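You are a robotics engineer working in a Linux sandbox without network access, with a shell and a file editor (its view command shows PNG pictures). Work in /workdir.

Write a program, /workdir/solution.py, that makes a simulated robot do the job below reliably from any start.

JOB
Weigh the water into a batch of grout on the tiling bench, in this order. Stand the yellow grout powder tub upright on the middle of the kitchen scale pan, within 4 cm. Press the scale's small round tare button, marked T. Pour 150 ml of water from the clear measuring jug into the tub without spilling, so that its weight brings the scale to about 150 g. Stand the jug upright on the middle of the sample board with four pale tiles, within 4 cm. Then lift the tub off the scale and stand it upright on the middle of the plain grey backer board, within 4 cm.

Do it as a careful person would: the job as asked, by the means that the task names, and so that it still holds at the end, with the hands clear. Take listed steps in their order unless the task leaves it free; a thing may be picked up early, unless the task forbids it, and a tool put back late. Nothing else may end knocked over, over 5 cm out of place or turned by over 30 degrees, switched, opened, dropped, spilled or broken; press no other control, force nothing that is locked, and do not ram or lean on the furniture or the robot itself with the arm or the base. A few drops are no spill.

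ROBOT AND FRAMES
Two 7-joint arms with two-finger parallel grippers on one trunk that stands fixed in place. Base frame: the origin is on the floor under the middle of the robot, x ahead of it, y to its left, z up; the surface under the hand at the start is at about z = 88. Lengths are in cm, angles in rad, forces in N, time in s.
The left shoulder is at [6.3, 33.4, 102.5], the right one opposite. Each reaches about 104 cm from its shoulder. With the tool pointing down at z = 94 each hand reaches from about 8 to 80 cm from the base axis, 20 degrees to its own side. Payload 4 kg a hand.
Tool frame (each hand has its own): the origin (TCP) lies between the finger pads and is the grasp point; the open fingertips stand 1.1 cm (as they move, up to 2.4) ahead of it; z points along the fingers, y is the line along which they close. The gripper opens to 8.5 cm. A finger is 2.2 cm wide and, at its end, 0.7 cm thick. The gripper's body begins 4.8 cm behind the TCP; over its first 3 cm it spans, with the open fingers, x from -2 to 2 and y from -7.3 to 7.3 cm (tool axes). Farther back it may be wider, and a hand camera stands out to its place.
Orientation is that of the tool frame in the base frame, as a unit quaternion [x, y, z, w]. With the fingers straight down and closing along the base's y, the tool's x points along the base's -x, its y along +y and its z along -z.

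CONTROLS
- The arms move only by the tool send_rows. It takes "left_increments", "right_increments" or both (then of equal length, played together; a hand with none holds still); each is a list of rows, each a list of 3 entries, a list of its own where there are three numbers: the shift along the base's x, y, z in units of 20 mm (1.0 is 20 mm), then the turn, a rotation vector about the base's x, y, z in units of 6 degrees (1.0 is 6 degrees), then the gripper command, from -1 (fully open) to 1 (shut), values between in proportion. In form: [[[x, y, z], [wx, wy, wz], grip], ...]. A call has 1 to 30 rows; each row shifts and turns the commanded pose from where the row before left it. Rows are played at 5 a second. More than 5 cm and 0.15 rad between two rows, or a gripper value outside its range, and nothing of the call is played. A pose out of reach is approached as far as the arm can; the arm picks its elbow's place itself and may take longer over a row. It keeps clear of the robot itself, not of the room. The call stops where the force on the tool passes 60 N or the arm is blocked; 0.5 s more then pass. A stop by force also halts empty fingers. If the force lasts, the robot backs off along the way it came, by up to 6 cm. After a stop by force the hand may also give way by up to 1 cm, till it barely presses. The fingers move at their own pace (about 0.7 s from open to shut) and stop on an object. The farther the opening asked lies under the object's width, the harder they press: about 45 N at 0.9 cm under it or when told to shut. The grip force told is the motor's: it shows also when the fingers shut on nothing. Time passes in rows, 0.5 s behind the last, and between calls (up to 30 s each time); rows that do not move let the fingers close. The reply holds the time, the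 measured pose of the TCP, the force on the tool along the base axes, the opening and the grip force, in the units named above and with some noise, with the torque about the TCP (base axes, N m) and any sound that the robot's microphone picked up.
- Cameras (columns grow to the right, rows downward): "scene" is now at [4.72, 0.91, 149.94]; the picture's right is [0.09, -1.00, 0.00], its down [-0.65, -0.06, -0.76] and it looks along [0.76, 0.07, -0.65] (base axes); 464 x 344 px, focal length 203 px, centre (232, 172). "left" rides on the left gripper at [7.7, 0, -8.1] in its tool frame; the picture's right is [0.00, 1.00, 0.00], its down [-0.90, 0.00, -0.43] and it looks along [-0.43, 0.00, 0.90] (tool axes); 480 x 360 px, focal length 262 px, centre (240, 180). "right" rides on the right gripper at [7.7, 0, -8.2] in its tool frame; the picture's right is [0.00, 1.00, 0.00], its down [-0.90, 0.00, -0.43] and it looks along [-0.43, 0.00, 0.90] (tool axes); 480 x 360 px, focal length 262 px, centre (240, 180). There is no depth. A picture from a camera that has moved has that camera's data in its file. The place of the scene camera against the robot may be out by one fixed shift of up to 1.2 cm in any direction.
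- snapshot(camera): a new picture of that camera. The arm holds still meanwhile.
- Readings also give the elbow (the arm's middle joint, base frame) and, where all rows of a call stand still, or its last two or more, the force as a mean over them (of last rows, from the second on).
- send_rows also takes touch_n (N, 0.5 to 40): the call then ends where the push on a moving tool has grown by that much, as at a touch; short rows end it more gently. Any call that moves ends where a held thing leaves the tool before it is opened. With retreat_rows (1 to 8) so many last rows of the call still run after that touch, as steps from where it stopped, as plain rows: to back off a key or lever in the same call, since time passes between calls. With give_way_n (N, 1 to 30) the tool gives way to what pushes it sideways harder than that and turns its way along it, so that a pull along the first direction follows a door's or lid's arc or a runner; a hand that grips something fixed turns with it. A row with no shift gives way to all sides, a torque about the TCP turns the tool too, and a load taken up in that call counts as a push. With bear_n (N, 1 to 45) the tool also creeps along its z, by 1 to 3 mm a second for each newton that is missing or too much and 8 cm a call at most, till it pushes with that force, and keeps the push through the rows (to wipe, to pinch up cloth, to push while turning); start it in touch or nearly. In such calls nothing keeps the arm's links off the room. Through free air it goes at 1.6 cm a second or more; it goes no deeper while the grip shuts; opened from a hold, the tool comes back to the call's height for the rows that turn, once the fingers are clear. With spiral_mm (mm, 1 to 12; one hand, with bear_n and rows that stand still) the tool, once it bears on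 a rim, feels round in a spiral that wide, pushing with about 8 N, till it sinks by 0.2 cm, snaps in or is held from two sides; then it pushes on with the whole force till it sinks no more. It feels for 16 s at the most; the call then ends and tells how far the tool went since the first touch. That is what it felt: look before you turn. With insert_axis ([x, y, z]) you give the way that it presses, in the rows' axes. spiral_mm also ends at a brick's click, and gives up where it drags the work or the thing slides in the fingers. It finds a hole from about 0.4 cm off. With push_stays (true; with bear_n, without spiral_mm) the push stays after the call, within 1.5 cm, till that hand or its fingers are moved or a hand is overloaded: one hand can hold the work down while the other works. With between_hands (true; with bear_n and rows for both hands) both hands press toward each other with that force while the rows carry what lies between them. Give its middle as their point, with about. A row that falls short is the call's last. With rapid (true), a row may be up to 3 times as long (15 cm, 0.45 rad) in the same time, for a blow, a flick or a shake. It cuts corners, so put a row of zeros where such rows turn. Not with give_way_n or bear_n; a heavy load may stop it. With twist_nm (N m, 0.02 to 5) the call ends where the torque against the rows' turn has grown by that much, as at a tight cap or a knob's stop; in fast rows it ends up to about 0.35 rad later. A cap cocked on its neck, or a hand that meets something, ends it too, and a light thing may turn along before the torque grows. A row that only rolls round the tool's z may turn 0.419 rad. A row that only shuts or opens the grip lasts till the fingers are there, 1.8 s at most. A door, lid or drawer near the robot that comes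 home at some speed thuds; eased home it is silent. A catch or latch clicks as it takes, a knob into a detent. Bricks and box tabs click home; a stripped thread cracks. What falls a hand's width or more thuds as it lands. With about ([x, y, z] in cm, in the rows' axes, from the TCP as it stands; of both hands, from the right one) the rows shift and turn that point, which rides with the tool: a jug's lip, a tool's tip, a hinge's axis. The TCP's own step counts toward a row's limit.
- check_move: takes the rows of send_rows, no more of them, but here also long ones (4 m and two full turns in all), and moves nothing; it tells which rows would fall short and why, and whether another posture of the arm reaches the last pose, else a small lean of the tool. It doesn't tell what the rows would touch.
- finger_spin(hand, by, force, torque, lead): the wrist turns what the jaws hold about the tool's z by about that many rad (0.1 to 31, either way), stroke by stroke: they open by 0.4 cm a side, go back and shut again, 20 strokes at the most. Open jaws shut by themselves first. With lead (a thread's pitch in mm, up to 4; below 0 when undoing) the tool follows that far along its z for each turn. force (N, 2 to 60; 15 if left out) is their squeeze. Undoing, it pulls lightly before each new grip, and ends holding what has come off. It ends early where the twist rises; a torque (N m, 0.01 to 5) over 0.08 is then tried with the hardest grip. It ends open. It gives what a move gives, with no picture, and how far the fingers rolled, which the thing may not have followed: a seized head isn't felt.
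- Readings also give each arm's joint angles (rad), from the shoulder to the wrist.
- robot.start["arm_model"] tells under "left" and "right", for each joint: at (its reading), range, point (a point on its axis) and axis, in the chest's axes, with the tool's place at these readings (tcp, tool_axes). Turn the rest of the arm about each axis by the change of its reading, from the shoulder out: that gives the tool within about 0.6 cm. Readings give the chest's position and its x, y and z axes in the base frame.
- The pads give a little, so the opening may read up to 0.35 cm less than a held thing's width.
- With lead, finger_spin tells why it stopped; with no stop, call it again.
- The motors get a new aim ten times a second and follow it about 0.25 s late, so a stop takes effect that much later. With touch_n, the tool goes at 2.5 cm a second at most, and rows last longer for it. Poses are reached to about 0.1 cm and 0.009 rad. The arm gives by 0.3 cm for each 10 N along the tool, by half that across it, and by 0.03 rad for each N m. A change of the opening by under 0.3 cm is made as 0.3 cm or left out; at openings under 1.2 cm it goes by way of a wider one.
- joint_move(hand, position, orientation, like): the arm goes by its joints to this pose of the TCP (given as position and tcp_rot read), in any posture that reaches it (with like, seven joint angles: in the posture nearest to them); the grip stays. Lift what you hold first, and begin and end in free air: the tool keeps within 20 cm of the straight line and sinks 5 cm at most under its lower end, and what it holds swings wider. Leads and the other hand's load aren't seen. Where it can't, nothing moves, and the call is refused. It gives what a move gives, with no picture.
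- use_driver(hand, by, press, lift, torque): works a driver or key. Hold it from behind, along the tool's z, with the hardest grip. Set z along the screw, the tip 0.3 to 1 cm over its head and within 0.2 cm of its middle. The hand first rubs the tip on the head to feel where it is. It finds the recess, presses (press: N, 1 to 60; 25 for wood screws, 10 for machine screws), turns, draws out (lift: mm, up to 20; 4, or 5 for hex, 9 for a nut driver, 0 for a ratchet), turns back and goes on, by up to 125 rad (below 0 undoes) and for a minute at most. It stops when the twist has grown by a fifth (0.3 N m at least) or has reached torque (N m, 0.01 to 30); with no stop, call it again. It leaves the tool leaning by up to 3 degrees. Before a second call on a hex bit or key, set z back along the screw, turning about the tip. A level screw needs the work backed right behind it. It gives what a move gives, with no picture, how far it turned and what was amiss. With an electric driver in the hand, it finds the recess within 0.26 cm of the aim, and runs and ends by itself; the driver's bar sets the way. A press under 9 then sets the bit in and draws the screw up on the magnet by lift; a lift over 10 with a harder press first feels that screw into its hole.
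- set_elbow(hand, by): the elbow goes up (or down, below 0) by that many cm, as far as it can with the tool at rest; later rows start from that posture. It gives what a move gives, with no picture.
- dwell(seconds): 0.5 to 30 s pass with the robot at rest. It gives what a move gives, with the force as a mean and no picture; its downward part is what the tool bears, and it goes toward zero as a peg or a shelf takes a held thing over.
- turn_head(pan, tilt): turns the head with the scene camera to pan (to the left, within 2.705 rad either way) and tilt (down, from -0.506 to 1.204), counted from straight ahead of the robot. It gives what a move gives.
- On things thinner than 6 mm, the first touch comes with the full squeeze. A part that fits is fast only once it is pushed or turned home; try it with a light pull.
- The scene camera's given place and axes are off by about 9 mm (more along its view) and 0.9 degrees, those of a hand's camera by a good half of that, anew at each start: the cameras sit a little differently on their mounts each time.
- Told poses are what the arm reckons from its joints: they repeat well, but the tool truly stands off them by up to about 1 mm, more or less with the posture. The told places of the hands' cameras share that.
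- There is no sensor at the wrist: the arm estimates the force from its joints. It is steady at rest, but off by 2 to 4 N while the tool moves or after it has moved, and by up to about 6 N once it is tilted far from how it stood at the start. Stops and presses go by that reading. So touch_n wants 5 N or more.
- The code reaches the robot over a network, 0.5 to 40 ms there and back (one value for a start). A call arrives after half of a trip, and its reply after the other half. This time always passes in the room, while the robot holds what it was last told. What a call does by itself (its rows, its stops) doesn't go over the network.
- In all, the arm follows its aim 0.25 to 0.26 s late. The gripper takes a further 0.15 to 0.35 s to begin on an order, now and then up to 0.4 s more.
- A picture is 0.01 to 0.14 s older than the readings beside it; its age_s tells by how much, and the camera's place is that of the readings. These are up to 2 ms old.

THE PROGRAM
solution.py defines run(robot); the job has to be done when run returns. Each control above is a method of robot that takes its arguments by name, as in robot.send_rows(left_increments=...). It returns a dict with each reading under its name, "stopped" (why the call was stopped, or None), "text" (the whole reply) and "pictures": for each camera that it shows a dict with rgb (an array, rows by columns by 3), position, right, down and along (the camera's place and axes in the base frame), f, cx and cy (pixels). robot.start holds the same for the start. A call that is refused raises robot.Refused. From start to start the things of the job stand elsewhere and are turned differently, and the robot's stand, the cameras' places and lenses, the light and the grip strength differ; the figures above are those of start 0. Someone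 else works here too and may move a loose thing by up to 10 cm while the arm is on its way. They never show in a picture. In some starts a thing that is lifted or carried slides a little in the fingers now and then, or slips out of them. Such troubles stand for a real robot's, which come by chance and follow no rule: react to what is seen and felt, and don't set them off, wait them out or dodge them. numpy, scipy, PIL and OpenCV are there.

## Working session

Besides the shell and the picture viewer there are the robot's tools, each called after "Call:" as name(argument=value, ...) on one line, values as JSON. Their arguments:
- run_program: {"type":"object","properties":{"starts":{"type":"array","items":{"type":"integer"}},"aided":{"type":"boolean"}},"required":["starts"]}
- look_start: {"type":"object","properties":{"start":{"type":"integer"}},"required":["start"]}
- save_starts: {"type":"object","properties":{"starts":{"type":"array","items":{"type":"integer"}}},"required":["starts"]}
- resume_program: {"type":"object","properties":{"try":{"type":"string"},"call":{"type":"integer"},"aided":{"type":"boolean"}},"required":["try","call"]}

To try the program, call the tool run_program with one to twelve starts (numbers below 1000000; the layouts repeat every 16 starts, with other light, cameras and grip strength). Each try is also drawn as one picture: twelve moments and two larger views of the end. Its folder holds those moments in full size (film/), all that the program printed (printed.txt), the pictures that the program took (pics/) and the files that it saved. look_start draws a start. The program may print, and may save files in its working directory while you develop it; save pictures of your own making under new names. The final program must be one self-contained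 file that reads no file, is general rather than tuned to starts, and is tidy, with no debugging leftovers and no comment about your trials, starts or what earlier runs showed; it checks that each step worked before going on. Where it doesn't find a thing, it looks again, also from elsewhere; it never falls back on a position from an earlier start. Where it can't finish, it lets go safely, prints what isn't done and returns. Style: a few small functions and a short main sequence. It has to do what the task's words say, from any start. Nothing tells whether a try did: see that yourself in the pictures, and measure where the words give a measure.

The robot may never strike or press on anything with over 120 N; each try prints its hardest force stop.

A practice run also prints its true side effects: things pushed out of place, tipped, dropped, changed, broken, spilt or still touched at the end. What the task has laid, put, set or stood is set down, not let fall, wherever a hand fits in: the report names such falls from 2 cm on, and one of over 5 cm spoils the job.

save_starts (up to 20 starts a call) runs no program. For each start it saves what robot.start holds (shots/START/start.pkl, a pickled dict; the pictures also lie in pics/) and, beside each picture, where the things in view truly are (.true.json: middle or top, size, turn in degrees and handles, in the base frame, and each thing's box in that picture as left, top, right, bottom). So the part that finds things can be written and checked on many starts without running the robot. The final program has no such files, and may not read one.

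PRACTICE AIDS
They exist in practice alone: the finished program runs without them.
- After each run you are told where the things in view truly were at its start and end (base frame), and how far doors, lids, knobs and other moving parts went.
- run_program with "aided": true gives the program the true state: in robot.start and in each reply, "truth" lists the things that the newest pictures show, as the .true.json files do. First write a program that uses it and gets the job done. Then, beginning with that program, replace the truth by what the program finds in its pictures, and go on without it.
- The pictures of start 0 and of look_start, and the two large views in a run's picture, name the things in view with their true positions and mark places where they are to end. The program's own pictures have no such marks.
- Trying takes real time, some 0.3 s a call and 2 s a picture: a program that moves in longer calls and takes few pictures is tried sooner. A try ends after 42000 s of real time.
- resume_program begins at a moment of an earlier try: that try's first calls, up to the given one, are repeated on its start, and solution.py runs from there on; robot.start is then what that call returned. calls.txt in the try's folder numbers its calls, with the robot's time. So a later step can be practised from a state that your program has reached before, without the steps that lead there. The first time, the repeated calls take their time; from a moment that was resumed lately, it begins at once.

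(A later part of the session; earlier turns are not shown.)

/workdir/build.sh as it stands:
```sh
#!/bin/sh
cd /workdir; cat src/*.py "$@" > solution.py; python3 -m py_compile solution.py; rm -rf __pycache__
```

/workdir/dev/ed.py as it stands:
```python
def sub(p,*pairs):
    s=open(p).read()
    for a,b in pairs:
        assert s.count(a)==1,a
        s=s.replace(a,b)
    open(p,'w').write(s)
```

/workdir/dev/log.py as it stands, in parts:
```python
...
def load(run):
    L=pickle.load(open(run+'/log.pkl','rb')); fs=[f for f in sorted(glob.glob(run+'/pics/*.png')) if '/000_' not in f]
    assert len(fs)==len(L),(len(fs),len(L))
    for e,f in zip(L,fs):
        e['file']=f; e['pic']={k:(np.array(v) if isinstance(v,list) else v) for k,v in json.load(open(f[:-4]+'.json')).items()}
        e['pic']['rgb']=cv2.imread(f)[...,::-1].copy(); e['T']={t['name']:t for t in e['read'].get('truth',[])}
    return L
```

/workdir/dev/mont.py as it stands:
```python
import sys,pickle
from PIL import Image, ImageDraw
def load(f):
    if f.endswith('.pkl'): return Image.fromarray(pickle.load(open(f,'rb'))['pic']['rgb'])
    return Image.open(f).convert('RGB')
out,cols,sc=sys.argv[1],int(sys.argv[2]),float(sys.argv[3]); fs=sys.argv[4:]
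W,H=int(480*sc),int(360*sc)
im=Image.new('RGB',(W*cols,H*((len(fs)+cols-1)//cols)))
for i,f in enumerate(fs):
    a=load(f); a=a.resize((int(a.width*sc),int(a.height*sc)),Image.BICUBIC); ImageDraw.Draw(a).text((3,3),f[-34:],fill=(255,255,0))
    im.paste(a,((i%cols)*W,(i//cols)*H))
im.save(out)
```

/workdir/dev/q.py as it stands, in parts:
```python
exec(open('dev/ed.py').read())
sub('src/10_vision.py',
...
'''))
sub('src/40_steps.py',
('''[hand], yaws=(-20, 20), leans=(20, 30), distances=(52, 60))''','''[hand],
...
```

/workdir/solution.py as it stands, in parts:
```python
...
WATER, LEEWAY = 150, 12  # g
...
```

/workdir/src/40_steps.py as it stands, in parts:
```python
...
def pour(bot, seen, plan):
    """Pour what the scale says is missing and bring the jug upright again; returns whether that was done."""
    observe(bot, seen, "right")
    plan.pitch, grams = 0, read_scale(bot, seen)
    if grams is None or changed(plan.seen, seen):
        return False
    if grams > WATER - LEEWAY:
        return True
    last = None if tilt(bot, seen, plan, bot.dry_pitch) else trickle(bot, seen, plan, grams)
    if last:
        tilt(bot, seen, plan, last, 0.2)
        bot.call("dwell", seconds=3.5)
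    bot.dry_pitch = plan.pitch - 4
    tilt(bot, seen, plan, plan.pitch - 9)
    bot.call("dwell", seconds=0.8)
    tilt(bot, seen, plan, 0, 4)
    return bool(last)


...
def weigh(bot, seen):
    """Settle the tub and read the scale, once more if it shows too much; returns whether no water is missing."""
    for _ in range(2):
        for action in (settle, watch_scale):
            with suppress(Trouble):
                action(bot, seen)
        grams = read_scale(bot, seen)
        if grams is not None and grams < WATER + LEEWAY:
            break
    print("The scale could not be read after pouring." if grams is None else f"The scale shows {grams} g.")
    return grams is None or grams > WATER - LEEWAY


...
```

Call:
run_program(starts=[0,1,3,5,9,11,12,14], aided=true)

```text
start 0: the program ran to its end; ended at 533 s after 417 calls; force stops 0; side effects: none; picture: runs/023_start0/film.png
truly, at the start (base frame, cm): grout powder tub middle [75.0, -4.6, 94.0], turned 49.0 degrees; kitchen scale pan top [57.4, -23.0, 89.8], turned -90.0 degrees; kitchen scale tare button middle [47.0, -28.5, 89.9], slid to -0.0 (shut 0.0, open 0.2); measuring jug middle [47.5, -1.5, 95.2], turned 166.0 degrees; tiled sample board middle [54.7, 28.9, 89.0], turned -7.0 degrees; backer board middle [84.0, -30.0, 88.6], turned 90.0 degrees; kitchen scale middle [55.6, -23.0, 88.9], turned -90.0 degrees
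truly, at the end (base frame, cm): grout powder tub middle [83.4, -29.5, 95.2], turned 10.0 degrees; kitchen scale pan top [57.4, -23.0, 89.8], turned -90.0 degrees; kitchen scale tare button middle [47.0, -28.5, 89.9], slid to -0.0 (shut 0.0, open 0.2); measuring jug middle [53.6, 28.2, 97.2], turned -164.0 degrees; tiled sample board middle [54.7, 28.9, 89.0], turned -7.0 degrees; backer board middle [84.0, -30.0, 88.6], turned 90.0 degrees; tile snapper carriage middle [54.6, -53.0, 100.6], slid to 0.0 (shut 0.0, open 34.5); tile snapper lever middle [61.1, -72.3, 103.5], turned to -0.0 degrees (shut 0.0, open 32.0); scoring wheel middle [54.6, -53.0, 94.4], slid to -0.0 (shut 0.0, open 0.6); grout sponge middle [47.0, 60.0, 90.5]; marked tile middle [38.1, -77.0, 88.4], turned 90.0 degrees
truly, parts that move: kitchen scale tare button slides from 0 (shut) to 2 (open) mm: -0 at the start, -0 to 1.7 on the way, -0 at the end; tile snapper carriage slides from 0 (shut) to 345 (open) mm: 0 at the start, 0 to 0 on the way, 0 at the end; tile snapper lever turns from 0 (shut) to 32 (open) degrees: -0 at the start, -0 to -0 on the way, -0 at the end; scoring wheel slides from 0 (shut) to 6 (open) mm: -0 at the start, -0 to -0 on the way, -0 at the end; bottom left bits cabinet drawer slides from 0 (shut) to 125 (open) mm: 0 at the start, 0 to 0 on the way, 0 at the end; third left bits cabinet drawer slides from 0 (shut) to 125 (open) mm: 0 at the start, 0 to 0 on the way, 0 at the end; bottom second bits cabinet drawer slides from 0 (shut) to 125 (open) mm: 0 at the start, 0 to 0 on the way, 0 at the end; third second bits cabinet drawer slides from 0 (shut) to 125 (open) mm: 0 at the start, 0 to 0 on the way, 0 at the end
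252s pour True 146 ml in 39 s
288s settled in 24
298s real display 0 true 121
The scale shows 120 g.
412s pour True 148 ml in 29 s
448s settled in 24
457s real display 0 true 148
The scale shows 148 g.
491s plan move the tub  safety 1.5 best 1.5
0:0
532s end 184 pics 1411 s real

start 1: the program ran to its end; ended at 572 s after 430 calls; force stops 0; side effects: none; picture: runs/023_start1/film.png
truly, at the start (base frame, cm): grout powder tub middle [73.4, 7.8, 94.0], turned 94.0 degrees; kitchen scale pan top [47.4, -29.2, 89.8], turned -90.0 degrees; kitchen scale tare button middle [37.0, -34.7, 89.9], slid to -0.0 (shut 0.0, open 0.2); measuring jug middle [41.6, -7.5, 95.2], turned -37.0 degrees; tiled sample board middle [48.1, 26.4, 89.0], turned -84.0 degrees; backer board middle [75.0, -30.8, 88.6], turned 73.0 degrees; grout sponge middle [42.0, 60.0, 90.5]; kitchen scale middle [45.6, -29.2, 88.9], turned -90.0 degrees; tile snapper carriage middle [49.6, -53.0, 100.6], slid to 0.0 (shut 0.0, open 34.5)
truly, at the end (base frame, cm): grout powder tub middle [74.5, -30.8, 95.2], turned 64.0 degrees; kitchen scale pan top [47.4, -29.2, 89.8], turned -90.0 degrees; kitchen scale tare button middle [37.0, -34.7, 89.9], slid to -0.0 (shut 0.0, open 0.2); measuring jug middle [49.1, 27.5, 97.2], turned 44.0 degrees; tiled sample board middle [48.1, 26.4, 89.0], turned -84.0 degrees; backer board middle [75.0, -30.8, 88.6], turned 73.0 degrees; tile snapper carriage middle [49.6, -53.0, 100.6], slid to 0.0 (shut 0.0, open 34.5); tile snapper lever middle [56.1, -72.2, 103.5], turned to -0.0 degrees (shut 0.0, open 32.0); scoring wheel middle [49.6, -53.0, 94.4], slid to -0.0 (shut 0.0, open 0.6); grout sponge middle [42.0, 60.0, 90.5];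 corner fixing block middle [76.1, -54.8, 129.5], turned -91.0 degrees; corner fixing block middle [76.1, -54.8, 122.2], turned -90.0 degrees; lever connector middle [76.7, -66.4, 129.0], turned 0.0 degrees; lever connector middle [76.7, -66.4, 121.7], turned -2.0 degrees; marked tile middle [33.1, -77.0, 88.4], turned 90.0 degrees; lever connector middle [76.7, -47.0, 129.0], turned 1.0 degrees
truly, parts that move: kitchen scale tare button slides from 0 (shut) to 2 (open) mm: -0 at the start, -0 to 1.7 on the way, -0 at the end; tile snapper carriage slides from 0 (shut) to 345 (open) mm: 0 at the start, 0 to 0 on the way, 0 at the end; tile snapper lever turns from 0 (shut) to 32 (open) degrees: -0 at the start, -0 to -0 on the way, -0 at the end; scoring wheel slides from 0 (shut) to 6 (open) mm: -0 at the start, -0 to -0 on the way, -0 at the end; bottom left bits cabinet drawer slides from 0 (shut) to 125 (open) mm: 0 at the start, 0 to 0 on the way, 0 at the end; third left bits cabinet drawer slides from 0 (shut) to 125 (open) mm: 0 at the start, 0 to 0 on the way, 0 at the end; second left bits cabinet drawer slides from 0 (shut) to 125 (open) mm: 0 at the start, 0 to 0 on the way, 0 at the end; bottom second bits cabinet drawer slides from 0 (shut) to 125 (open) mm: 0 at the start, 0 to 0 on the way, 0 at the end
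299s pour True 146 ml in 41 s
336s settled in 25
347s real display 0 true 121
The scale shows 120 g.
458s pour True 148 ml in 28 s
495s settled in 25
505s real display 0 true 148
The scale shows 148 g.
0:0
572s end 188 pics 1482 s real

start 3: the program ran to its end; ended at 520 s after 412 calls; force stops 0; side effects: none; picture: runs/023_start3/film.png
truly, at the start (base frame, cm): grout powder tub middle [80.3, 3.2, 94.0], turned 90.0 degrees; kitchen scale pan top [47.4, -32.2, 89.8], turned -90.0 degrees; kitchen scale tare button middle [37.0, -37.7, 89.9], slid to -0.0 (shut 0.0, open 0.2); measuring jug middle [37.4, -14.1, 95.2], turned -176.0 degrees; tiled sample board middle [46.2, 16.8, 89.0], turned 81.0 degrees; backer board middle [74.0, -39.2, 88.6], turned 90.0 degrees; grout sponge middle [42.0, 60.0, 90.5]; adhesive tub middle [69.6, 70.0, 93.3], turned -90.0 degrees; kitchen scale middle [45.6, -32.2, 88.9], turned -90.0 degrees; notched trowel middle [69.6, 33.8, 91.0], turned 105.0 degrees; tile snapper carriage middle [49.6, -53.0, 100.6], slid to 0.0 (shut 0.0, open 34.5)
truly, at the end (base frame, cm): grout powder tub middle [74.6, -39.3, 95.2], turned 57.0 degrees; kitchen scale pan top [47.4, -32.2, 89.8], turned -90.0 degrees; kitchen scale tare button middle [37.0, -37.7, 89.9], slid to -0.0 (shut 0.0, open 0.2); measuring jug middle [44.7, 16.7, 97.2], turned -177.0 degrees; tiled sample board middle [46.2, 16.8, 89.0], turned 81.0 degrees; backer board middle [74.0, -39.2, 88.6], turned 90.0 degrees; tile snapper carriage middle [49.6, -53.0, 100.6], slid to 0.0 (shut 0.0, open 34.5); tile snapper lever middle [56.1, -72.2, 103.5], turned to -0.0 degrees (shut 0.0, open 32.0); scoring wheel middle [49.6, -53.0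, 94.4], slid to -0.0 (shut 0.0, open 0.6); grout sponge middle [42.0, 60.0, 90.5]; corner fixing block middle [76.1, -54.8, 129.5], turned -91.0 degrees; corner fixing block middle [76.1, -54.8, 122.2], turned -90.0 degrees; lever connector middle [76.7, -66.4, 121.7], turned -2.0 degrees; marked tile middle [33.1, -77.0, 88.4], turned 90.0 degrees; lever connector middle [76.7, -47.0, 129.0], turned 1.0 degrees; lever connector middle [76.7, -47.0, 121.7], turned 2.0 degrees
truly, parts that move: kitchen scale tare button slides from 0 (shut) to 2 (open) mm: -0 at the start, -0 to 1.1 on the way, -0 at the end; tile snapper carriage slides from 0 (shut) to 345 (open) mm: 0 at the start, 0 to 0 on the way, 0 at the end; tile snapper lever turns from 0 (shut) to 32 (open) degrees: -0 at the start, -0 to -0 on the way, -0 at the end; scoring wheel slides from 0 (shut) to 6 (open) mm: -0 at the start, -0 to -0 on the way, -0 at the end; bottom left bits cabinet drawer slides from 0 (shut) to 125 (open) mm: 0 at the start, 0 to 0 on the way, 0 at the end; third left bits cabinet drawer slides from 0 (shut) to 125 (open) mm: 0 at the start, 0 to 0 on the way, 0 at the end; bottom second bits cabinet drawer slides from 0 (shut) to 125 (open) mm: 0 at the start, 0 to 0 on the way, 0 at the end; bottom third bits cabinet drawer slides from 0 (shut) to 125 (open) mm: 0 at the start, 0 to 0 on the way, 0 at the end
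252s pour True 146 ml in 40 s
284s settled in 21
291s real display 0 true 121
The scale shows 121 g.
404s pour True 148 ml in 28 s
435s settled in 21
442s real display 0 true 148
The scale shows 148 g.
0:0
519s end 183 pics 1398 s real

start 5: the program ran to its end; ended at 560 s after 442 calls; force stops 0; side effects: none; picture: runs/023_start5/film.png
truly, at the start (base frame, cm): grout powder tub middle [69.0, -4.5, 94.0], turned -102.0 degrees; kitchen scale pan top [47.4, -37.5, 89.8], turned -90.0 degrees; kitchen scale tare button middle [37.0, -43.0, 89.9], slid to -0.0 (shut 0.0, open 0.2); measuring jug middle [49.2, -10.5, 95.2], turned -47.0 degrees; tiled sample board middle [37.8, 22.1, 89.0], turned 78.0 degrees; backer board middle [71.4, -39.9, 88.6], turned -79.0 degrees; kitchen scale middle [45.6, -37.5, 88.9], turned -90.0 degrees
truly, at the end (base frame, cm): grout powder tub middle [71.3, -39.6, 95.2], turned 178.0 degrees; kitchen scale pan top [47.4, -37.5, 89.8], turned -90.0 degrees; kitchen scale tare button middle [37.0, -43.0, 89.9], slid to -0.0 (shut 0.0, open 0.2); measuring jug middle [38.8, 23.2, 97.2], turned 24.0 degrees; tiled sample board middle [37.8, 22.1, 89.0], turned 78.0 degrees; backer board middle [71.4, -39.9, 88.6], turned -79.0 degrees; tile snapper carriage middle [49.6, -58.0, 100.6], slid to 0.0 (shut 0.0, open 34.5); scoring wheel middle [49.6, -58.0, 94.4], slid to -0.0 (shut 0.0, open 0.6); tile snapper lever middle [56.1, -77.3, 103.5], turned to -0.0 degrees (shut 0.0, open 32.0); grout sponge middle [42.0, 55.0, 90.5]; corner fixing block middle [76.1, -59.9, 129.5], turned -91.0 degrees; corner fixing block middle [76.1, -59.8, 122.2], turned -90.0 degrees; lever connector middle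 [76.7, -52.1, 129.0], turned 1.0 degrees; lever connector middle [76.7, -52.1, 121.7], turned 2.0 degrees; lever connector middle [76.7, -48.2, 129.0], turned 2.0 degrees; lever connector middle [76.7, -48.2, 121.7], turned 3.0 degrees
truly, parts that move: kitchen scale tare button slides from 0 (shut) to 2 (open) mm: -0 at the start, -0 to 1.6 on the way, -0 at the end; tile snapper carriage slides from 0 (shut) to 345 (open) mm: 0 at the start, 0 to 0 on the way, 0 at the end; scoring wheel slides from 0 (shut) to 6 (open) mm: -0 at the start, -0 to -0 on the way, -0 at the end; tile snapper lever turns from 0 (shut) to 32 (open) degrees: -0 at the start, -0 to -0 on the way, -0 at the end; bottom left bits cabinet drawer slides from 0 (shut) to 125 (open) mm: 0 at the start, 0 to 0 on the way, 0 at the end; third left bits cabinet drawer slides from 0 (shut) to 125 (open) mm: 0 at the start, 0 to 0 on the way, 0 at the end; bottom second bits cabinet drawer slides from 0 (shut) to 125 (open) mm: 0 at the start, 0 to 0 on the way, 0 at the end
302s pour True 145 ml in 39 s
333s settled in 18
336s real display 0 true 120
The scale shows 120 g.
453s pour True 148 ml in 29 s
485s settled in 18
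488s real display 0 true 148
The scale shows 148 g.
0:0
560s end 195 pics 1459 s real

start 9: the program ran to its end; ended at 542 s after 434 calls; force stops 0; side effects: none; picture: runs/023_start9/film.png
truly, at the start (base frame, cm): grout powder tub middle [78.7, -11.0, 94.0], turned -109.0 degrees; kitchen scale pan top [47.4, -33.6, 89.8], turned -90.0 degrees; kitchen scale tare button middle [37.0, -39.1, 89.9], slid to -0.0 (shut 0.0, open 0.2); measuring jug middle [46.3, -12.7, 95.2], turned 111.0 degrees; tiled sample board middle [43.8, 21.5, 89.0], turned -99.0 degrees; backer board middle [74.0, -40.6, 88.6], turned 90.0 degrees; grout sponge middle [42.0, 60.0, 90.5]; kitchen scale middle [45.6, -33.6, 88.9], turned -90.0 degrees; tile snapper carriage middle [49.6, -53.0, 100.6], slid to 0.0 (shut 0.0, open 34.5); scoring wheel middle [49.6, -53.0, 94.4], slid to -0.0 (shut 0.0, open 0.6); corner fixing block middle [76.1, -35.4, 122.2], turned -90.0 degrees; corner fixing block middle [76.1, -35.4, 129.5], turned -87.0 degrees; lever connector middle [76.7, -43.2, 121.7], turned 3.0 degrees; corner fixing block middle [76.1, -35.4, 136.8], turned -93.0 degrees; lever connector middle [76.7, -43.2, 129.0], turned 2.0 degrees
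truly, at the end (base frame, cm): grout powder tub middle [73.8, -40.6, 95.2], turned -84.0 degrees; kitchen scale pan top [47.4, -33.6, 89.8], turned -90.0 degrees; kitchen scale tare button middle [37.0, -39.1, 89.9], slid to -0.0 (shut 0.0, open 0.2); measuring jug middle [45.3, 21.7, 97.2], turned 22.0 degrees; tiled sample board middle [43.8, 21.5, 89.0], turned -99.0 degrees; backer board middle [74.0, -40.6, 88.6], turned 90.0 degrees; tile snapper carriage middle [49.6, -53.0, 100.6], slid to 0.0 (shut 0.0, open 34.5); tile snapper lever middle [56.1, -72.2, 103.5], turned to -0.0 degrees (shut 0.0, open 32.0); scoring wheel middle [49.6, -53.0, 94.4], slid to -0.0 (shut 0.0, open 0.6); grout sponge middle [42.0, 60.0, 90.5]; corner fixing block middle [76.1, -54.8, 129.5], turned -91.0 degrees; corner fixing block middle [76.1, -54.8, 122.2], turned -90.0 degrees; lever connector middle [76.7, -62.6, 121.7], turned -2.0 degrees; lever connector middle [76.7, -47.0, 129.0], turned 1.0 degrees; lever connector middle [76.7, -47.0, 121.7], turned 2.0 degrees; marked tile middle [33.1, -77.0, 88.4], turned 90.0 degrees
truly, parts that move: kitchen scale tare button slides from 0 (shut) to 2 (open) mm: -0 at the start, -0 to 2 on the way, -0 at the end; tile snapper carriage slides from 0 (shut) to 345 (open) mm: 0 at the start, 0 to 0 on the way, 0 at the end; scoring wheel slides from 0 (shut) to 6 (open) mm: -0 at the start, -0 to -0 on the way, -0 at the end; tile snapper lever turns from 0 (shut) to 32 (open) degrees: -0 at the start, -0 to -0 on the way, -0 at the end; bottom left bits cabinet drawer slides from 0 (shut) to 125 (open) mm: 0 at the start, 0 to 0 on the way, 0 at the end; third left bits cabinet drawer slides from 0 (shut) to 125 (open) mm: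 0 at the start, 0 to 0 on the way, 0 at the end; bottom second bits cabinet drawer slides from 0 (shut) to 125 (open) mm: 0 at the start, 0 to 0 on the way, 0 at the end; bottom third bits cabinet drawer slides from 0 (shut) to 125 (open) mm: 0 at the start, 0 to 0 on the way, 0 at the end
296s pour True 144 ml in 38 s
326s settled in 18
329s real display 0 true 119
The scale shows 119 g.
440s pour True 148 ml in 29 s
470s settled in 19
473s real display 0 true 148
The scale shows 148 g.
0:0
541s end 188 pics 1417 s real

start 11: the program ran to its end; ended at 519 s after 419 calls; force stops 0; side effects: none; picture: runs/023_start11/film.png
truly, at the start (base frame, cm): grout powder tub middle [77.0, -3.5, 94.0], turned -86.0 degrees; kitchen scale pan top [47.4, -38.7, 89.8], turned -90.0 degrees; kitchen scale tare button middle [37.0, -44.2, 89.9], slid to -0.0 (shut 0.0, open 0.2); measuring jug middle [52.4, -16.9, 95.2], turned 144.0 degrees; tiled sample board middle [40.1, 17.6, 89.0], turned -62.0 degrees; backer board middle [71.8, -52.6, 88.6], turned 101.0 degrees; kitchen scale middle [45.6, -38.7, 88.9], turned -90.0 degrees; tile snapper carriage middle [49.6, -58.0, 100.6], slid to 0.0 (shut 0.0, open 34.5); scoring wheel middle [49.6, -58.0, 94.4], slid to -0.0 (shut 0.0, open 0.6); corner fixing block middle [76.1, -40.5, 122.2], turned -90.0 degrees; corner fixing block middle [76.1, -40.4, 129.5], turned -87.0 degrees; notched trowel middle [69.6, 27.3, 91.0], turned 105.0 degrees
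truly, at the end (base frame, cm): grout powder tub middle [71.7, -52.4, 95.2], turned -111.0 degrees; kitchen scale pan top [47.4, -38.7, 89.8], turned -90.0 degrees; kitchen scale tare button middle [37.0, -44.2, 89.9], slid to -0.0 (shut 0.0, open 0.2); measuring jug middle [38.5, 17.6, 97.2], turned -179.0 degrees; tiled sample board middle [40.1, 17.6, 89.0], turned -62.0 degrees; backer board middle [71.8, -52.6, 88.6], turned 101.0 degrees; tile snapper carriage middle [49.6, -58.0, 100.6], slid to 0.0 (shut 0.0, open 34.5); scoring wheel middle [49.6, -58.0, 94.4], slid to -0.0 (shut 0.0, open 0.6); tile snapper lever middle [56.1, -77.3, 103.5], turned to -0.0 degrees (shut 0.0, open 32.0); grout sponge middle [42.0, 55.0, 90.5]; corner fixing block middle [76.1, -59.9, 129.5], turned -91.0 degrees; corner fixing block middle [76.1, -59.8, 122.2], turned -90.0 degrees; lever connector middle [76.7, -52.1, 129.0], turned 1.0 degrees; kitchen scale middle [45.6, -38.7, 88.9], turned -90.0 degrees; lever connector middle [76.7, -71.5, 129.0], turned 0.0 degrees; lever connector middle [76.7, -71.5, 121.7], turned -2.0 degrees
truly, parts that move: kitchen scale tare button slides from 0 (shut) to 2 (open) mm: -0 at the start, -0 to 2 on the way, -0 at the end; tile snapper carriage slides from 0 (shut) to 345 (open) mm: 0 at the start, 0 to 0 on the way, 0 at the end; scoring wheel slides from 0 (shut) to 6 (open) mm: -0 at the start, -0 to -0 on the way, -0 at the end; tile snapper lever turns from 0 (shut) to 32 (open) degrees: -0 at the start, -0 to -0 on the way, -0 at the end; bottom left bits cabinet drawer slides from 0 (shut) to 125 (open) mm: 0 at the start, 0 to 0 on the way, 0 at the end; third left bits cabinet drawer slides from 0 (shut) to 125 (open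) mm: 0 at the start, 0 to 0 on the way, 0 at the end; second left bits cabinet drawer slides from 0 (shut) to 125 (open) mm: 0 at the start, 0 to 0 on the way, 0 at the end; bottom second bits cabinet drawer slides from 0 (shut) to 125 (open) mm: 0 at the start, 0 to 0 on the way, 0 at the end
261s pour True 145 ml in 39 s
291s settled in 18
295s real display 0 true 120
The scale shows 120 g.
410s pour True 148 ml in 28 s
441s settled in 18
444s real display 0 true 148
The scale shows 148 g.
0:0
519s end 189 pics 1398 s real

start 12: the program ran to its end; ended at 553 s after 423 calls; force stops 0; side effects: none; picture: runs/023_start12/film.png
truly, at the start (base frame, cm): grout powder tub middle [82.2, 14.3, 94.0], turned 10.0 degrees; kitchen scale pan top [47.4, -12.6, 89.8], turned -90.0 degrees; kitchen scale tare button middle [37.0, -18.1, 89.9], slid to -0.0 (shut 0.0, open 0.2); measuring jug middle [43.2, 9.0, 95.2], turned -147.0 degrees; tiled sample board middle [41.6, 37.4, 89.0], turned 90.0 degrees; backer board middle [76.8, -19.0, 88.6], turned -99.0 degrees; kitchen scale middle [45.6, -12.6, 88.9], turned -90.0 degrees; tile snapper carriage middle [49.6, -48.0, 100.6], slid to 0.0 (shut 0.0, open 34.5)
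truly, at the end (base frame, cm): grout powder tub middle [76.6, -18.8, 95.2], turned 5.0 degrees; kitchen scale pan top [47.4, -12.6, 89.8], turned -90.0 degrees; kitchen scale tare button middle [37.0, -18.1, 89.9], slid to -0.0 (shut 0.0, open 0.2); measuring jug middle [42.1, 39.1, 97.2], turned 54.0 degrees; tiled sample board middle [41.6, 37.4, 89.0], turned 90.0 degrees; backer board middle [76.8, -19.0, 88.6], turned -99.0 degrees; tile snapper carriage middle [49.6, -48.0, 100.6], slid to 0.0 (shut 0.0, open 34.5); tile snapper lever middle [56.1, -67.3, 103.5], turned to -0.0 degrees (shut 0.0, open 32.0); scoring wheel middle [49.6, -48.0, 94.4], slid to -0.0 (shut 0.0, open 0.6); grout sponge middle [42.0, 65.0, 90.5]; marked tile middle [33.1, -72.0, 88.4], turned 90.0 degrees; lever connector middle [76.7, -57.6, 129.0], turned -1.0 degrees; lever connector middle [76.7, -57.6, 121.7], turned -2.0 degrees; lever connector middle [76.7, -61.5, 129.0], turned 0.0 degrees; lever connector middle [76.7, -61.5, 121.7], turned -2.0 degrees; corner fixing block middle [76.1, -49.9, 129.5], turned -91.0 degrees
truly, parts that move: kitchen scale tare button slides from 0 (shut) to 2 (open) mm: -0 at the start, -0 to 1.3 on the way, -0 at the end; tile snapper carriage slides from 0 (shut) to 345 (open) mm: 0 at the start, 0 to 0 on the way, 0 at the end; scoring wheel slides from 0 (shut) to 6 (open) mm: -0 at the start, -0 to -0 on the way, -0 at the end; tile snapper lever turns from 0 (shut) to 32 (open) degrees: -0 at the start, -0 to -0 on the way, -0 at the end; bottom left bits cabinet drawer slides from 0 (shut) to 125 (open) mm: 0 at the start, 0 to 0 on the way, 0 at the end; third left bits cabinet drawer slides from 0 (shut) to 125 (open) mm: 0 at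 the start, 0 to 0 on the way, 0 at the end; bottom second bits cabinet drawer slides from 0 (shut) to 125 (open) mm: 0 at the start, 0 to 0 on the way, 0 at the end; second left bits cabinet drawer slides from 0 (shut) to 125 (open) mm: 0 at the start, 0 to 0 on the way, 0 at the end
301s pour True 146 ml in 38 s
329s settled in 18
332s real display 0 true 121
The scale shows 120 g.
447s pour True 148 ml in 28 s
475s settled in 18
478s real display 0 true 148
The scale shows 148 g.
0:0
553s end 184 pics 1442 s real

start 14: the program ran to its end; ended at 477 s after 393 calls; force stops 0; side effects: none; picture: runs/023_start14/film.png
truly, at the start (base frame, cm): grout powder tub middle [69.3, -2.0, 94.0], turned 156.0 degrees; kitchen scale pan top [42.4, -23.2, 89.8], turned -90.0 degrees; kitchen scale tare button middle [32.0, -28.7, 89.9], slid to -0.0 (shut 0.0, open 0.2); measuring jug middle [39.9, -0.7, 95.2], turned -7.0 degrees; tiled sample board middle [35.3, 23.3, 89.0], turned -168.0 degrees; backer board middle [71.9, -31.3, 88.6], turned 83.0 degrees; grout sponge middle [37.0, 55.0, 90.5]; kitchen scale middle [40.6, -23.2, 88.9], turned -90.0 degrees; tile snapper carriage middle [44.6, -58.0, 100.6], slid to 0.0 (shut 0.0, open 34.5); corner fixing block middle [71.1, -40.5, 122.2], turned -90.0 degrees; corner fixing block middle [71.1, -40.4, 129.5], turned -87.0 degrees; corner fixing block middle [74.5, -40.5, 129.5], turned -89.0 degrees; lever connector middle [71.7, -48.2, 129.0], turned 2.0 degrees; bottom left bits cabinet drawer middle [76.1, -40.5, 122.9], slid to 0.0 (shut 0.0, open 12.5); notched trowel middle [64.6, 42.8, 91.0], turned 105.0 degrees; third left bits cabinet drawer middle [76.1, -40.5, 130.2],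 slid to 0.0 (shut 0.0, open 12.5)
truly, at the end (base frame, cm): grout powder tub middle [71.7, -31.4, 95.2], turned 133.0 degrees; kitchen scale pan top [42.4, -23.2, 89.8], turned -90.0 degrees; kitchen scale tare button middle [32.0, -28.7, 89.9], slid to -0.0 (shut 0.0, open 0.2); measuring jug middle [36.7, 23.2, 97.2], turned 26.0 degrees; tiled sample board middle [35.3, 23.3, 89.0], turned -168.0 degrees; backer board middle [71.9, -31.3, 88.6], turned 83.0 degrees; tile snapper carriage middle [44.6, -58.0, 100.6], slid to 0.0 (shut 0.0, open 34.5); tile snapper lever middle [51.1, -77.3, 103.5], turned to -0.0 degrees (shut 0.0, open 32.0); corner fixing block middle [71.1, -59.9, 129.5], turned -91.0 degrees; corner fixing block middle [71.1, -59.8, 122.2], turned -90.0 degrees; grout sponge middle [37.0, 55.0, 90.5]; lever connector middle [71.7, -52.1, 129.0], turned 1.0 degrees; lever connector middle [71.7, -52.1, 121.7], turned 2.0 degrees; lever connector middle [71.7, -48.2, 129.0], turned 2.0 degrees; lever connector middle [71.7, -71.5, 129.0], turned 0.0 degrees; lever connector middle [71.7, -71.5, 121.7], turned -2.0 degrees
truly, parts that move: kitchen scale tare button slides from 0 (shut) to 2 (open) mm: -0 at the start, -0 to 1.1 on the way, -0 at the end; tile snapper carriage slides from 0 (shut) to 345 (open) mm: 0 at the start, 0 to 0 on the way, 0 at the end; bottom left bits cabinet drawer slides from 0 (shut) to 125 (open) mm: 0 at the start, 0 to 0 on the way, 0 at the end; third left bits cabinet drawer slides from 0 (shut) to 125 (open) mm: 0 at the start, 0 to 0 on the way, 0 at the end; tile snapper lever turns from 0 (shut) to 32 (open) degrees: -0 at the start, -0 to -0 on the way, -0 at the end; bottom second bits cabinet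 drawer slides from 0 (shut) to 125 (open) mm: 0 at the start, 0 to 0 on the way, 0 at the end; third second bits cabinet drawer slides from 0 (shut) to 125 (open) mm: 0 at the start, 0 to 0 on the way, 0 at the end; bottom right bits cabinet drawer slides from 0 (shut) to 125 (open) mm: 0 at the start, 0 to 0 on the way, 0 at the end
231s pour True 146 ml in 38 s
259s settled in 17
262s real display 0 true 121
The scale shows 120 g.
371s pour True 148 ml in 28 s
401s settled in 20
407s real display 0 true 148
The scale shows 148 g.
0:0
477s end 176 pics 1284 s real
```

```bash
cd /workdir; for r in runs/022_* runs/023_*; do echo -n "${r:5} "; grep "pour" $r/full.txt | grep -o "tub[*?]* \[[^]]*\]" | head -1; done; python - <<'EOF'
import pickle
L=pickle.load(open('runs/022_start2/log.pkl','rb'))
for i in range(36,54): print(i,L[i]['cam'],L[i]['tag'][-40:],L[i]['seen']['tub'].round(1),round(L[i]['doubts']['tub'],2))
EOF
ls runs/022_start2/pics | grep png | sed -n '53,57p'
```

```text
022_start10 tub [-0.3  0.2  0. ]
022_start13 tub [0.  0.2 0. ]
022_start15 tub [-0.1 -0.1  0. ]
022_start2 tub [ 0.1 -1.5  0. ]
022_start4 tub* [-0.3 -0.1  0. ]
022_start6 tub [-0.1  0.3  0. ]
022_start7 tub [ 0.  -0.1  0. ]
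022_start8 tub [-0.2  0.2  0. ]
023_start0 tub [-0.4  0.2  0. ]
023_start1 tub [0.4 0.3 0. ]
023_start11 tub [ 0.3 -0.2  0. ]
023_start12 tub [-0.1  0.2  0. ]
023_start14 tub [ 0.  -0.2  0. ]
023_start3 tub [0.1 0.2 0. ]
023_start5 tub [0.  0.3 0. ]
023_start9 tub [-0.1  0.5  0. ]
36 right achieve/tare [ 42.8 -39.9   0. ] 0.33
37 right achieve/tare [ 42.8 -39.9   0. ] 0.33
38 right ve/tare/read_scale/read_scale/read_scale [ 42.8 -39.9   0. ] 0.33
39 scene achieve/add_water/stand_tub/survey [ 42.8 -39.9   0. ] 0.33
40 right ve/add_water/grip_jug/close_look/inspect [ 42.8 -39.9   0. ] 0.33
41 scene achieve/add_water/grip_jug/survey [ 42.9 -39.6   0. ] 0.55
42 scene er/grip_jug/turn_jug/take_hold/take_hold [ 42.9 -39.6   0. ] 0.55
43 right er/grip_jug/turn_jug/take_hold/take_hold [ 42.9 -39.6   0. ] 0.55
44 scene er/grip_jug/turn_jug/take_hold/take_hold [ 42.9 -39.6   0. ] 0.55
45 right er/grip_jug/turn_jug/take_hold/take_hold [ 42.9 -39.6   0. ] 0.55
46 scene achieve/add_water/stand_tub/survey [ 42.9 -39.6   0. ] 0.55
47 left ve/add_water/grip_jug/close_look/inspect [ 42.9 -39.6   0. ] 0.55
48 scene achieve/add_water/grip_jug/survey [ 42.9 -39.6   0. ] 0.55
49 right e/add_water/grip_jug/watch_scale/inspect [ 42.9 -39.6   0. ] 0.55
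50 scene e/add_water/grip_jug/take_hold/take_hold [ 42.9 -39.6   0. ] 0.55
51 left e/add_water/grip_jug/take_hold/take_hold [ 42.9 -39.6   0. ] 0.55
52 scene e/add_water/grip_jug/take_hold/take_hold [ 42.8 -41.4   0. ] 0.73
53 left e/add_water/grip_jug/take_hold/take_hold [ 42.8 -41.4   0. ] 0.73
164_right.png
169_scene.png
170_left.png
172_scene.png
173_left.png
```

```bash
cd /workdir; python dev/mont.py dev/m2.png 3 1 runs/022_start2/pics/170_left.png runs/022_start2/pics/169_scene.png runs/022_start2/pics/173_left.png; python dev/mont.py dev/m1.png 1 1 runs/023_start12/film.png
```

```text
(no output)
```

View /workdir/dev/m2.png

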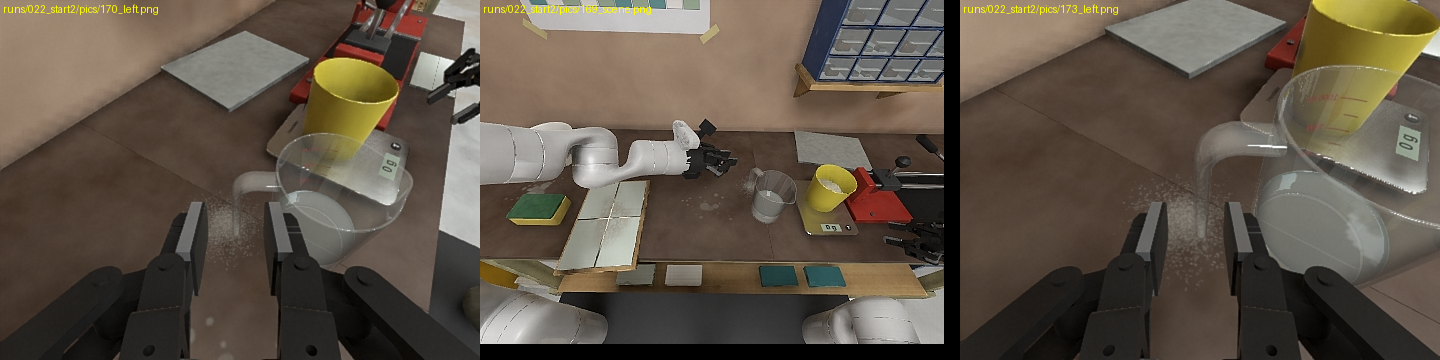

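```bash
cd /workdir; ./build.sh; awk 'length>120' solution.py; python -m pyflakes solution.py 2>&1 | head; wc -l solution.py; sed -n '/pouring and weighing/,$p' solution.py | sed -n '1,20p;95,200p'; nproc
```

```text
python3.13: No module named pyflakes
1283 solution.py
# ---------------------------------------------------------------- pouring and weighing

def watch_scale(bot, seen):
    """Bring the right hand's camera to the display, out of the jug's way."""
    inspect(bot, seen, placed(seen["scale"], DISPLAY_AT, TOPS["scale"]), ["right"], yaws=(55, 110), leans=(32, 48),
            distances=(23, 36), keep_right=seen["scale"][1] - 12)


def read_scale(bot, seen):
    return weight(View(bot.look("right"), bot.errors["right"]), seen)


def tilt(bot, seen, plan, pitch, step=3.0):
    """Tilt the jug over the tub to a pitch; returns why it was stopped, or None."""
    pitches = np.linspace(plan.pitch, pitch, 2 + int(abs(pitch - plan.pitch) / step))[1:]
    p, R = tool_poses(pour_key(seen["tub"], plan.keys[5, 3], np.append(plan.pitch, pitches)), plan.offset, plan.frame)
    plan.pitch = pitch
    return bot.play(plan.hand, bot.rows(plan.hand, p[1:], R[1:], start=(p[0], R[0])))


    if take_hold(bot, seen, plan, "tub", *TUB_GRIP):
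        deliver(bot, seen, plan, lift(bot, seen, plan, "tub") and carry(bot, seen, plan, plan.keys[3:-3]))
    return False


def tare(bot, seen):
    if not stand_tub(bot, seen, "scale"):
        return False
    plan = begin(bot, search(bot, button_ways(seen), seen, hands=["right"]), "press the tare button")
    bot.fingers("right", 0)
    for reached in range(2):
        if "scale" not in observe(bot, seen, "right") or changed(plan.seen, seen):
            break
        refresh(plan)
        go(bot, plan, plan.keys[reached:reached + 2])
    else:
        bot.shift("right", [0, 0, -1])
        bot.play("right", [[[0, 0, -0.075], [0, 0, 0], 1]] * 8, touch_n=10)
    move(bot, plan, plan.keys[:reached + 1][::-1])
    return read_scale(bot, seen) in range(-3, 4)


def add_water(bot, seen):
    plan = stand_tub(bot, seen, "scale") and grip_jug(bot, seen, True)
    if not plan:
        return False
    poured = lift(bot, seen, plan, "jug") and carry(bot, seen, plan, plan.keys[3:6]) and pour(bot, seen, plan)
    if poured and carry(bot, seen, plan, plan.keys[9:-3]):
        enough = weigh(bot, seen)
        deliver(bot, seen, plan, well_held(bot, plan))
        return enough
    let_go(bot, seen, plan)
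    survey(bot, seen)
    return poured and weigh(bot, seen)


def stand_jug(bot, seen):
    survey(bot, seen, "jug", "tiles")
    if apart(seen["jug"], seen["tiles"]) < CENTRED:
        return True
    plan = grip_jug(bot, seen, False)
    if plan:
        deliver(bot, seen, plan, lift(bot, seen, plan, "jug") and carry(bot, seen, plan, plan.keys[3:-3]))
    return False


def achieve(bot, seen, step, *goal):
    """Repeat a step till it has worked; returns None, or why it has not."""
    for _ in range(ATTEMPTS):
        why = "it is not seen to be done"
        try:
            if step(bot, seen, *goal):
                return None
        except (Trouble, bot.robot.Refused) as trouble:
            why = str(trouble)
            if bot.held:
                let_go(bot, seen, bot.plan)
    return why


def run(robot):
    bot, seen = Bot(robot), {}
    steps = [("find the things", get_bearings),
             ("stand the tub on the scale", stand_tub, "scale"),
             ("tare the scale", tare),
             ("pour the water", add_water),
             ("stand the jug on the sample board", stand_jug),
             ("stand the tub on the backer board", stand_tub, "backer"),
             ("leave the jug on the sample board", stand_jug)]
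    for index, (what, *step) in enumerate(steps):
        why = achieve(bot, seen, *step)
        if why:
            print(f"Could not {what}: {why}. Not done:", "; ".join(each[0] for each in steps[index:]))
            break
    for hand in HANDS:
        park(bot, hand)
2
```

```bash
cd /workdir; python - <<'EOF'
exec(open('dev/ed.py').read())
sub('src/40_steps.py',('bot.dry_pitch = plan.pitch - 4','bot.dry_pitch = plan.pitch - 6'),
('''    print("The scale could not be read after pouring." if grams is None else f"The scale shows {grams} g.")
    return grams is None or grams > WATER - LEEWAY
''','''    if grams is None:
        print("The scale could not be read after pouring, so the weight is not checked.")
        return True
    print(f"The scale shows {grams} g" + (", which is too much." if grams > WATER + 2 * LEEWAY else "."))
    return grams > WATER - LEEWAY
'''))
EOF
./build.sh; cp solution.py final_v2.py; md5sum solution.py; sed -n '/^def trickle/,/the steps/p' solution.py
```

```text
fc65c0d112199d5c84bb892b8d78d22d  solution.py
def trickle(bot, seen, plan, start):
    """Tilt on, ever more slowly, till the scale shows the weight.

    Returns the pitch at which that much water will truly have left the jug, or None if it had to break off."""
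    history, pitches, grams, unread = [(bot.last["time"], start)], [], start, 0
    while gripping(bot, plan) and unread < 4 and plan.pitch < LAST_PITCH:
        flow = max(0, grams - history[-3:][0][1]) / max(0.8, history[-1][0] - history[-3:][0][0])
        coming = grams + 1.8 * flow
        if grams - start > 0.2 * (WATER - start):
            pitches.append(plan.pitch + (WATER - start - (coming - start) / OVERREAD) / PER_DEGREE)
        if pitches and grams + 0.2 * flow > WATER - 5:
            return max(plan.pitch, np.median(pitches))
        step = np.clip((WATER - coming) / 70, 0.25 if flow < 3 else 0, 2 if grams < 3 else 1)
        if tilt(bot, seen, plan, plan.pitch + (0 if unread else step)):
            break
        reading = read_scale(bot, seen)
        unread = unread + 1 if reading is None else 0
        if reading is not None:
            grams = reading
            history.append((bot.last["time"], grams))
    return None


def pour(bot, seen, plan):
    """Pour what the scale says is missing and bring the jug upright again; returns whether that was done."""
    observe(bot, seen, "right")
    plan.pitch, grams = 0, read_scale(bot, seen)
    if grams is None or changed(plan.seen, seen):
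        return False
    if grams > WATER - LEEWAY:
        return True
    last = None if tilt(bot, seen, plan, bot.dry_pitch) else trickle(bot, seen, plan, grams)
    if last:
        tilt(bot, seen, plan, last, 0.2)
        bot.call("dwell", seconds=3.5)
    bot.dry_pitch = plan.pitch - 6
    tilt(bot, seen, plan, plan.pitch - 9)
    bot.call("dwell", seconds=0.8)
    tilt(bot, seen, plan, 0, 4)
    return bool(last)


def settle(bot, seen):
    """Pinch the tub's rim and let it go again, which brings the scale back to the true weight."""
    plan = begin(bot, search(bot, tub_ways(seen, "scale"), seen, "tub", ["right"]), "settle the tub")
    if take_hold(bot, seen, plan, "tub", *TUB_GRIP):
        bot.fingers("right", 3.2)
        move(bot, plan, plan.keys[1::-1])


def weigh(bot, seen):
    """Settle the tub and read the scale, once more if it shows too much; returns whether no water is missing."""
    for _ in range(2):
        for action in (settle, watch_scale):
            with suppress(Trouble):
                action(bot, seen)
        grams = read_scale(bot, seen)
        if grams is not None and grams < WATER + LEEWAY:
            break
    if grams is None:
        print("The scale could not be read after pouring, so the weight is not checked.")
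        return True
    print(f"The scale shows {grams} g" + (", which is too much." if grams > WATER + 2 * LEEWAY else "."))
    return grams > WATER - LEEWAY


# ---------------------------------------------------------------- the steps
```

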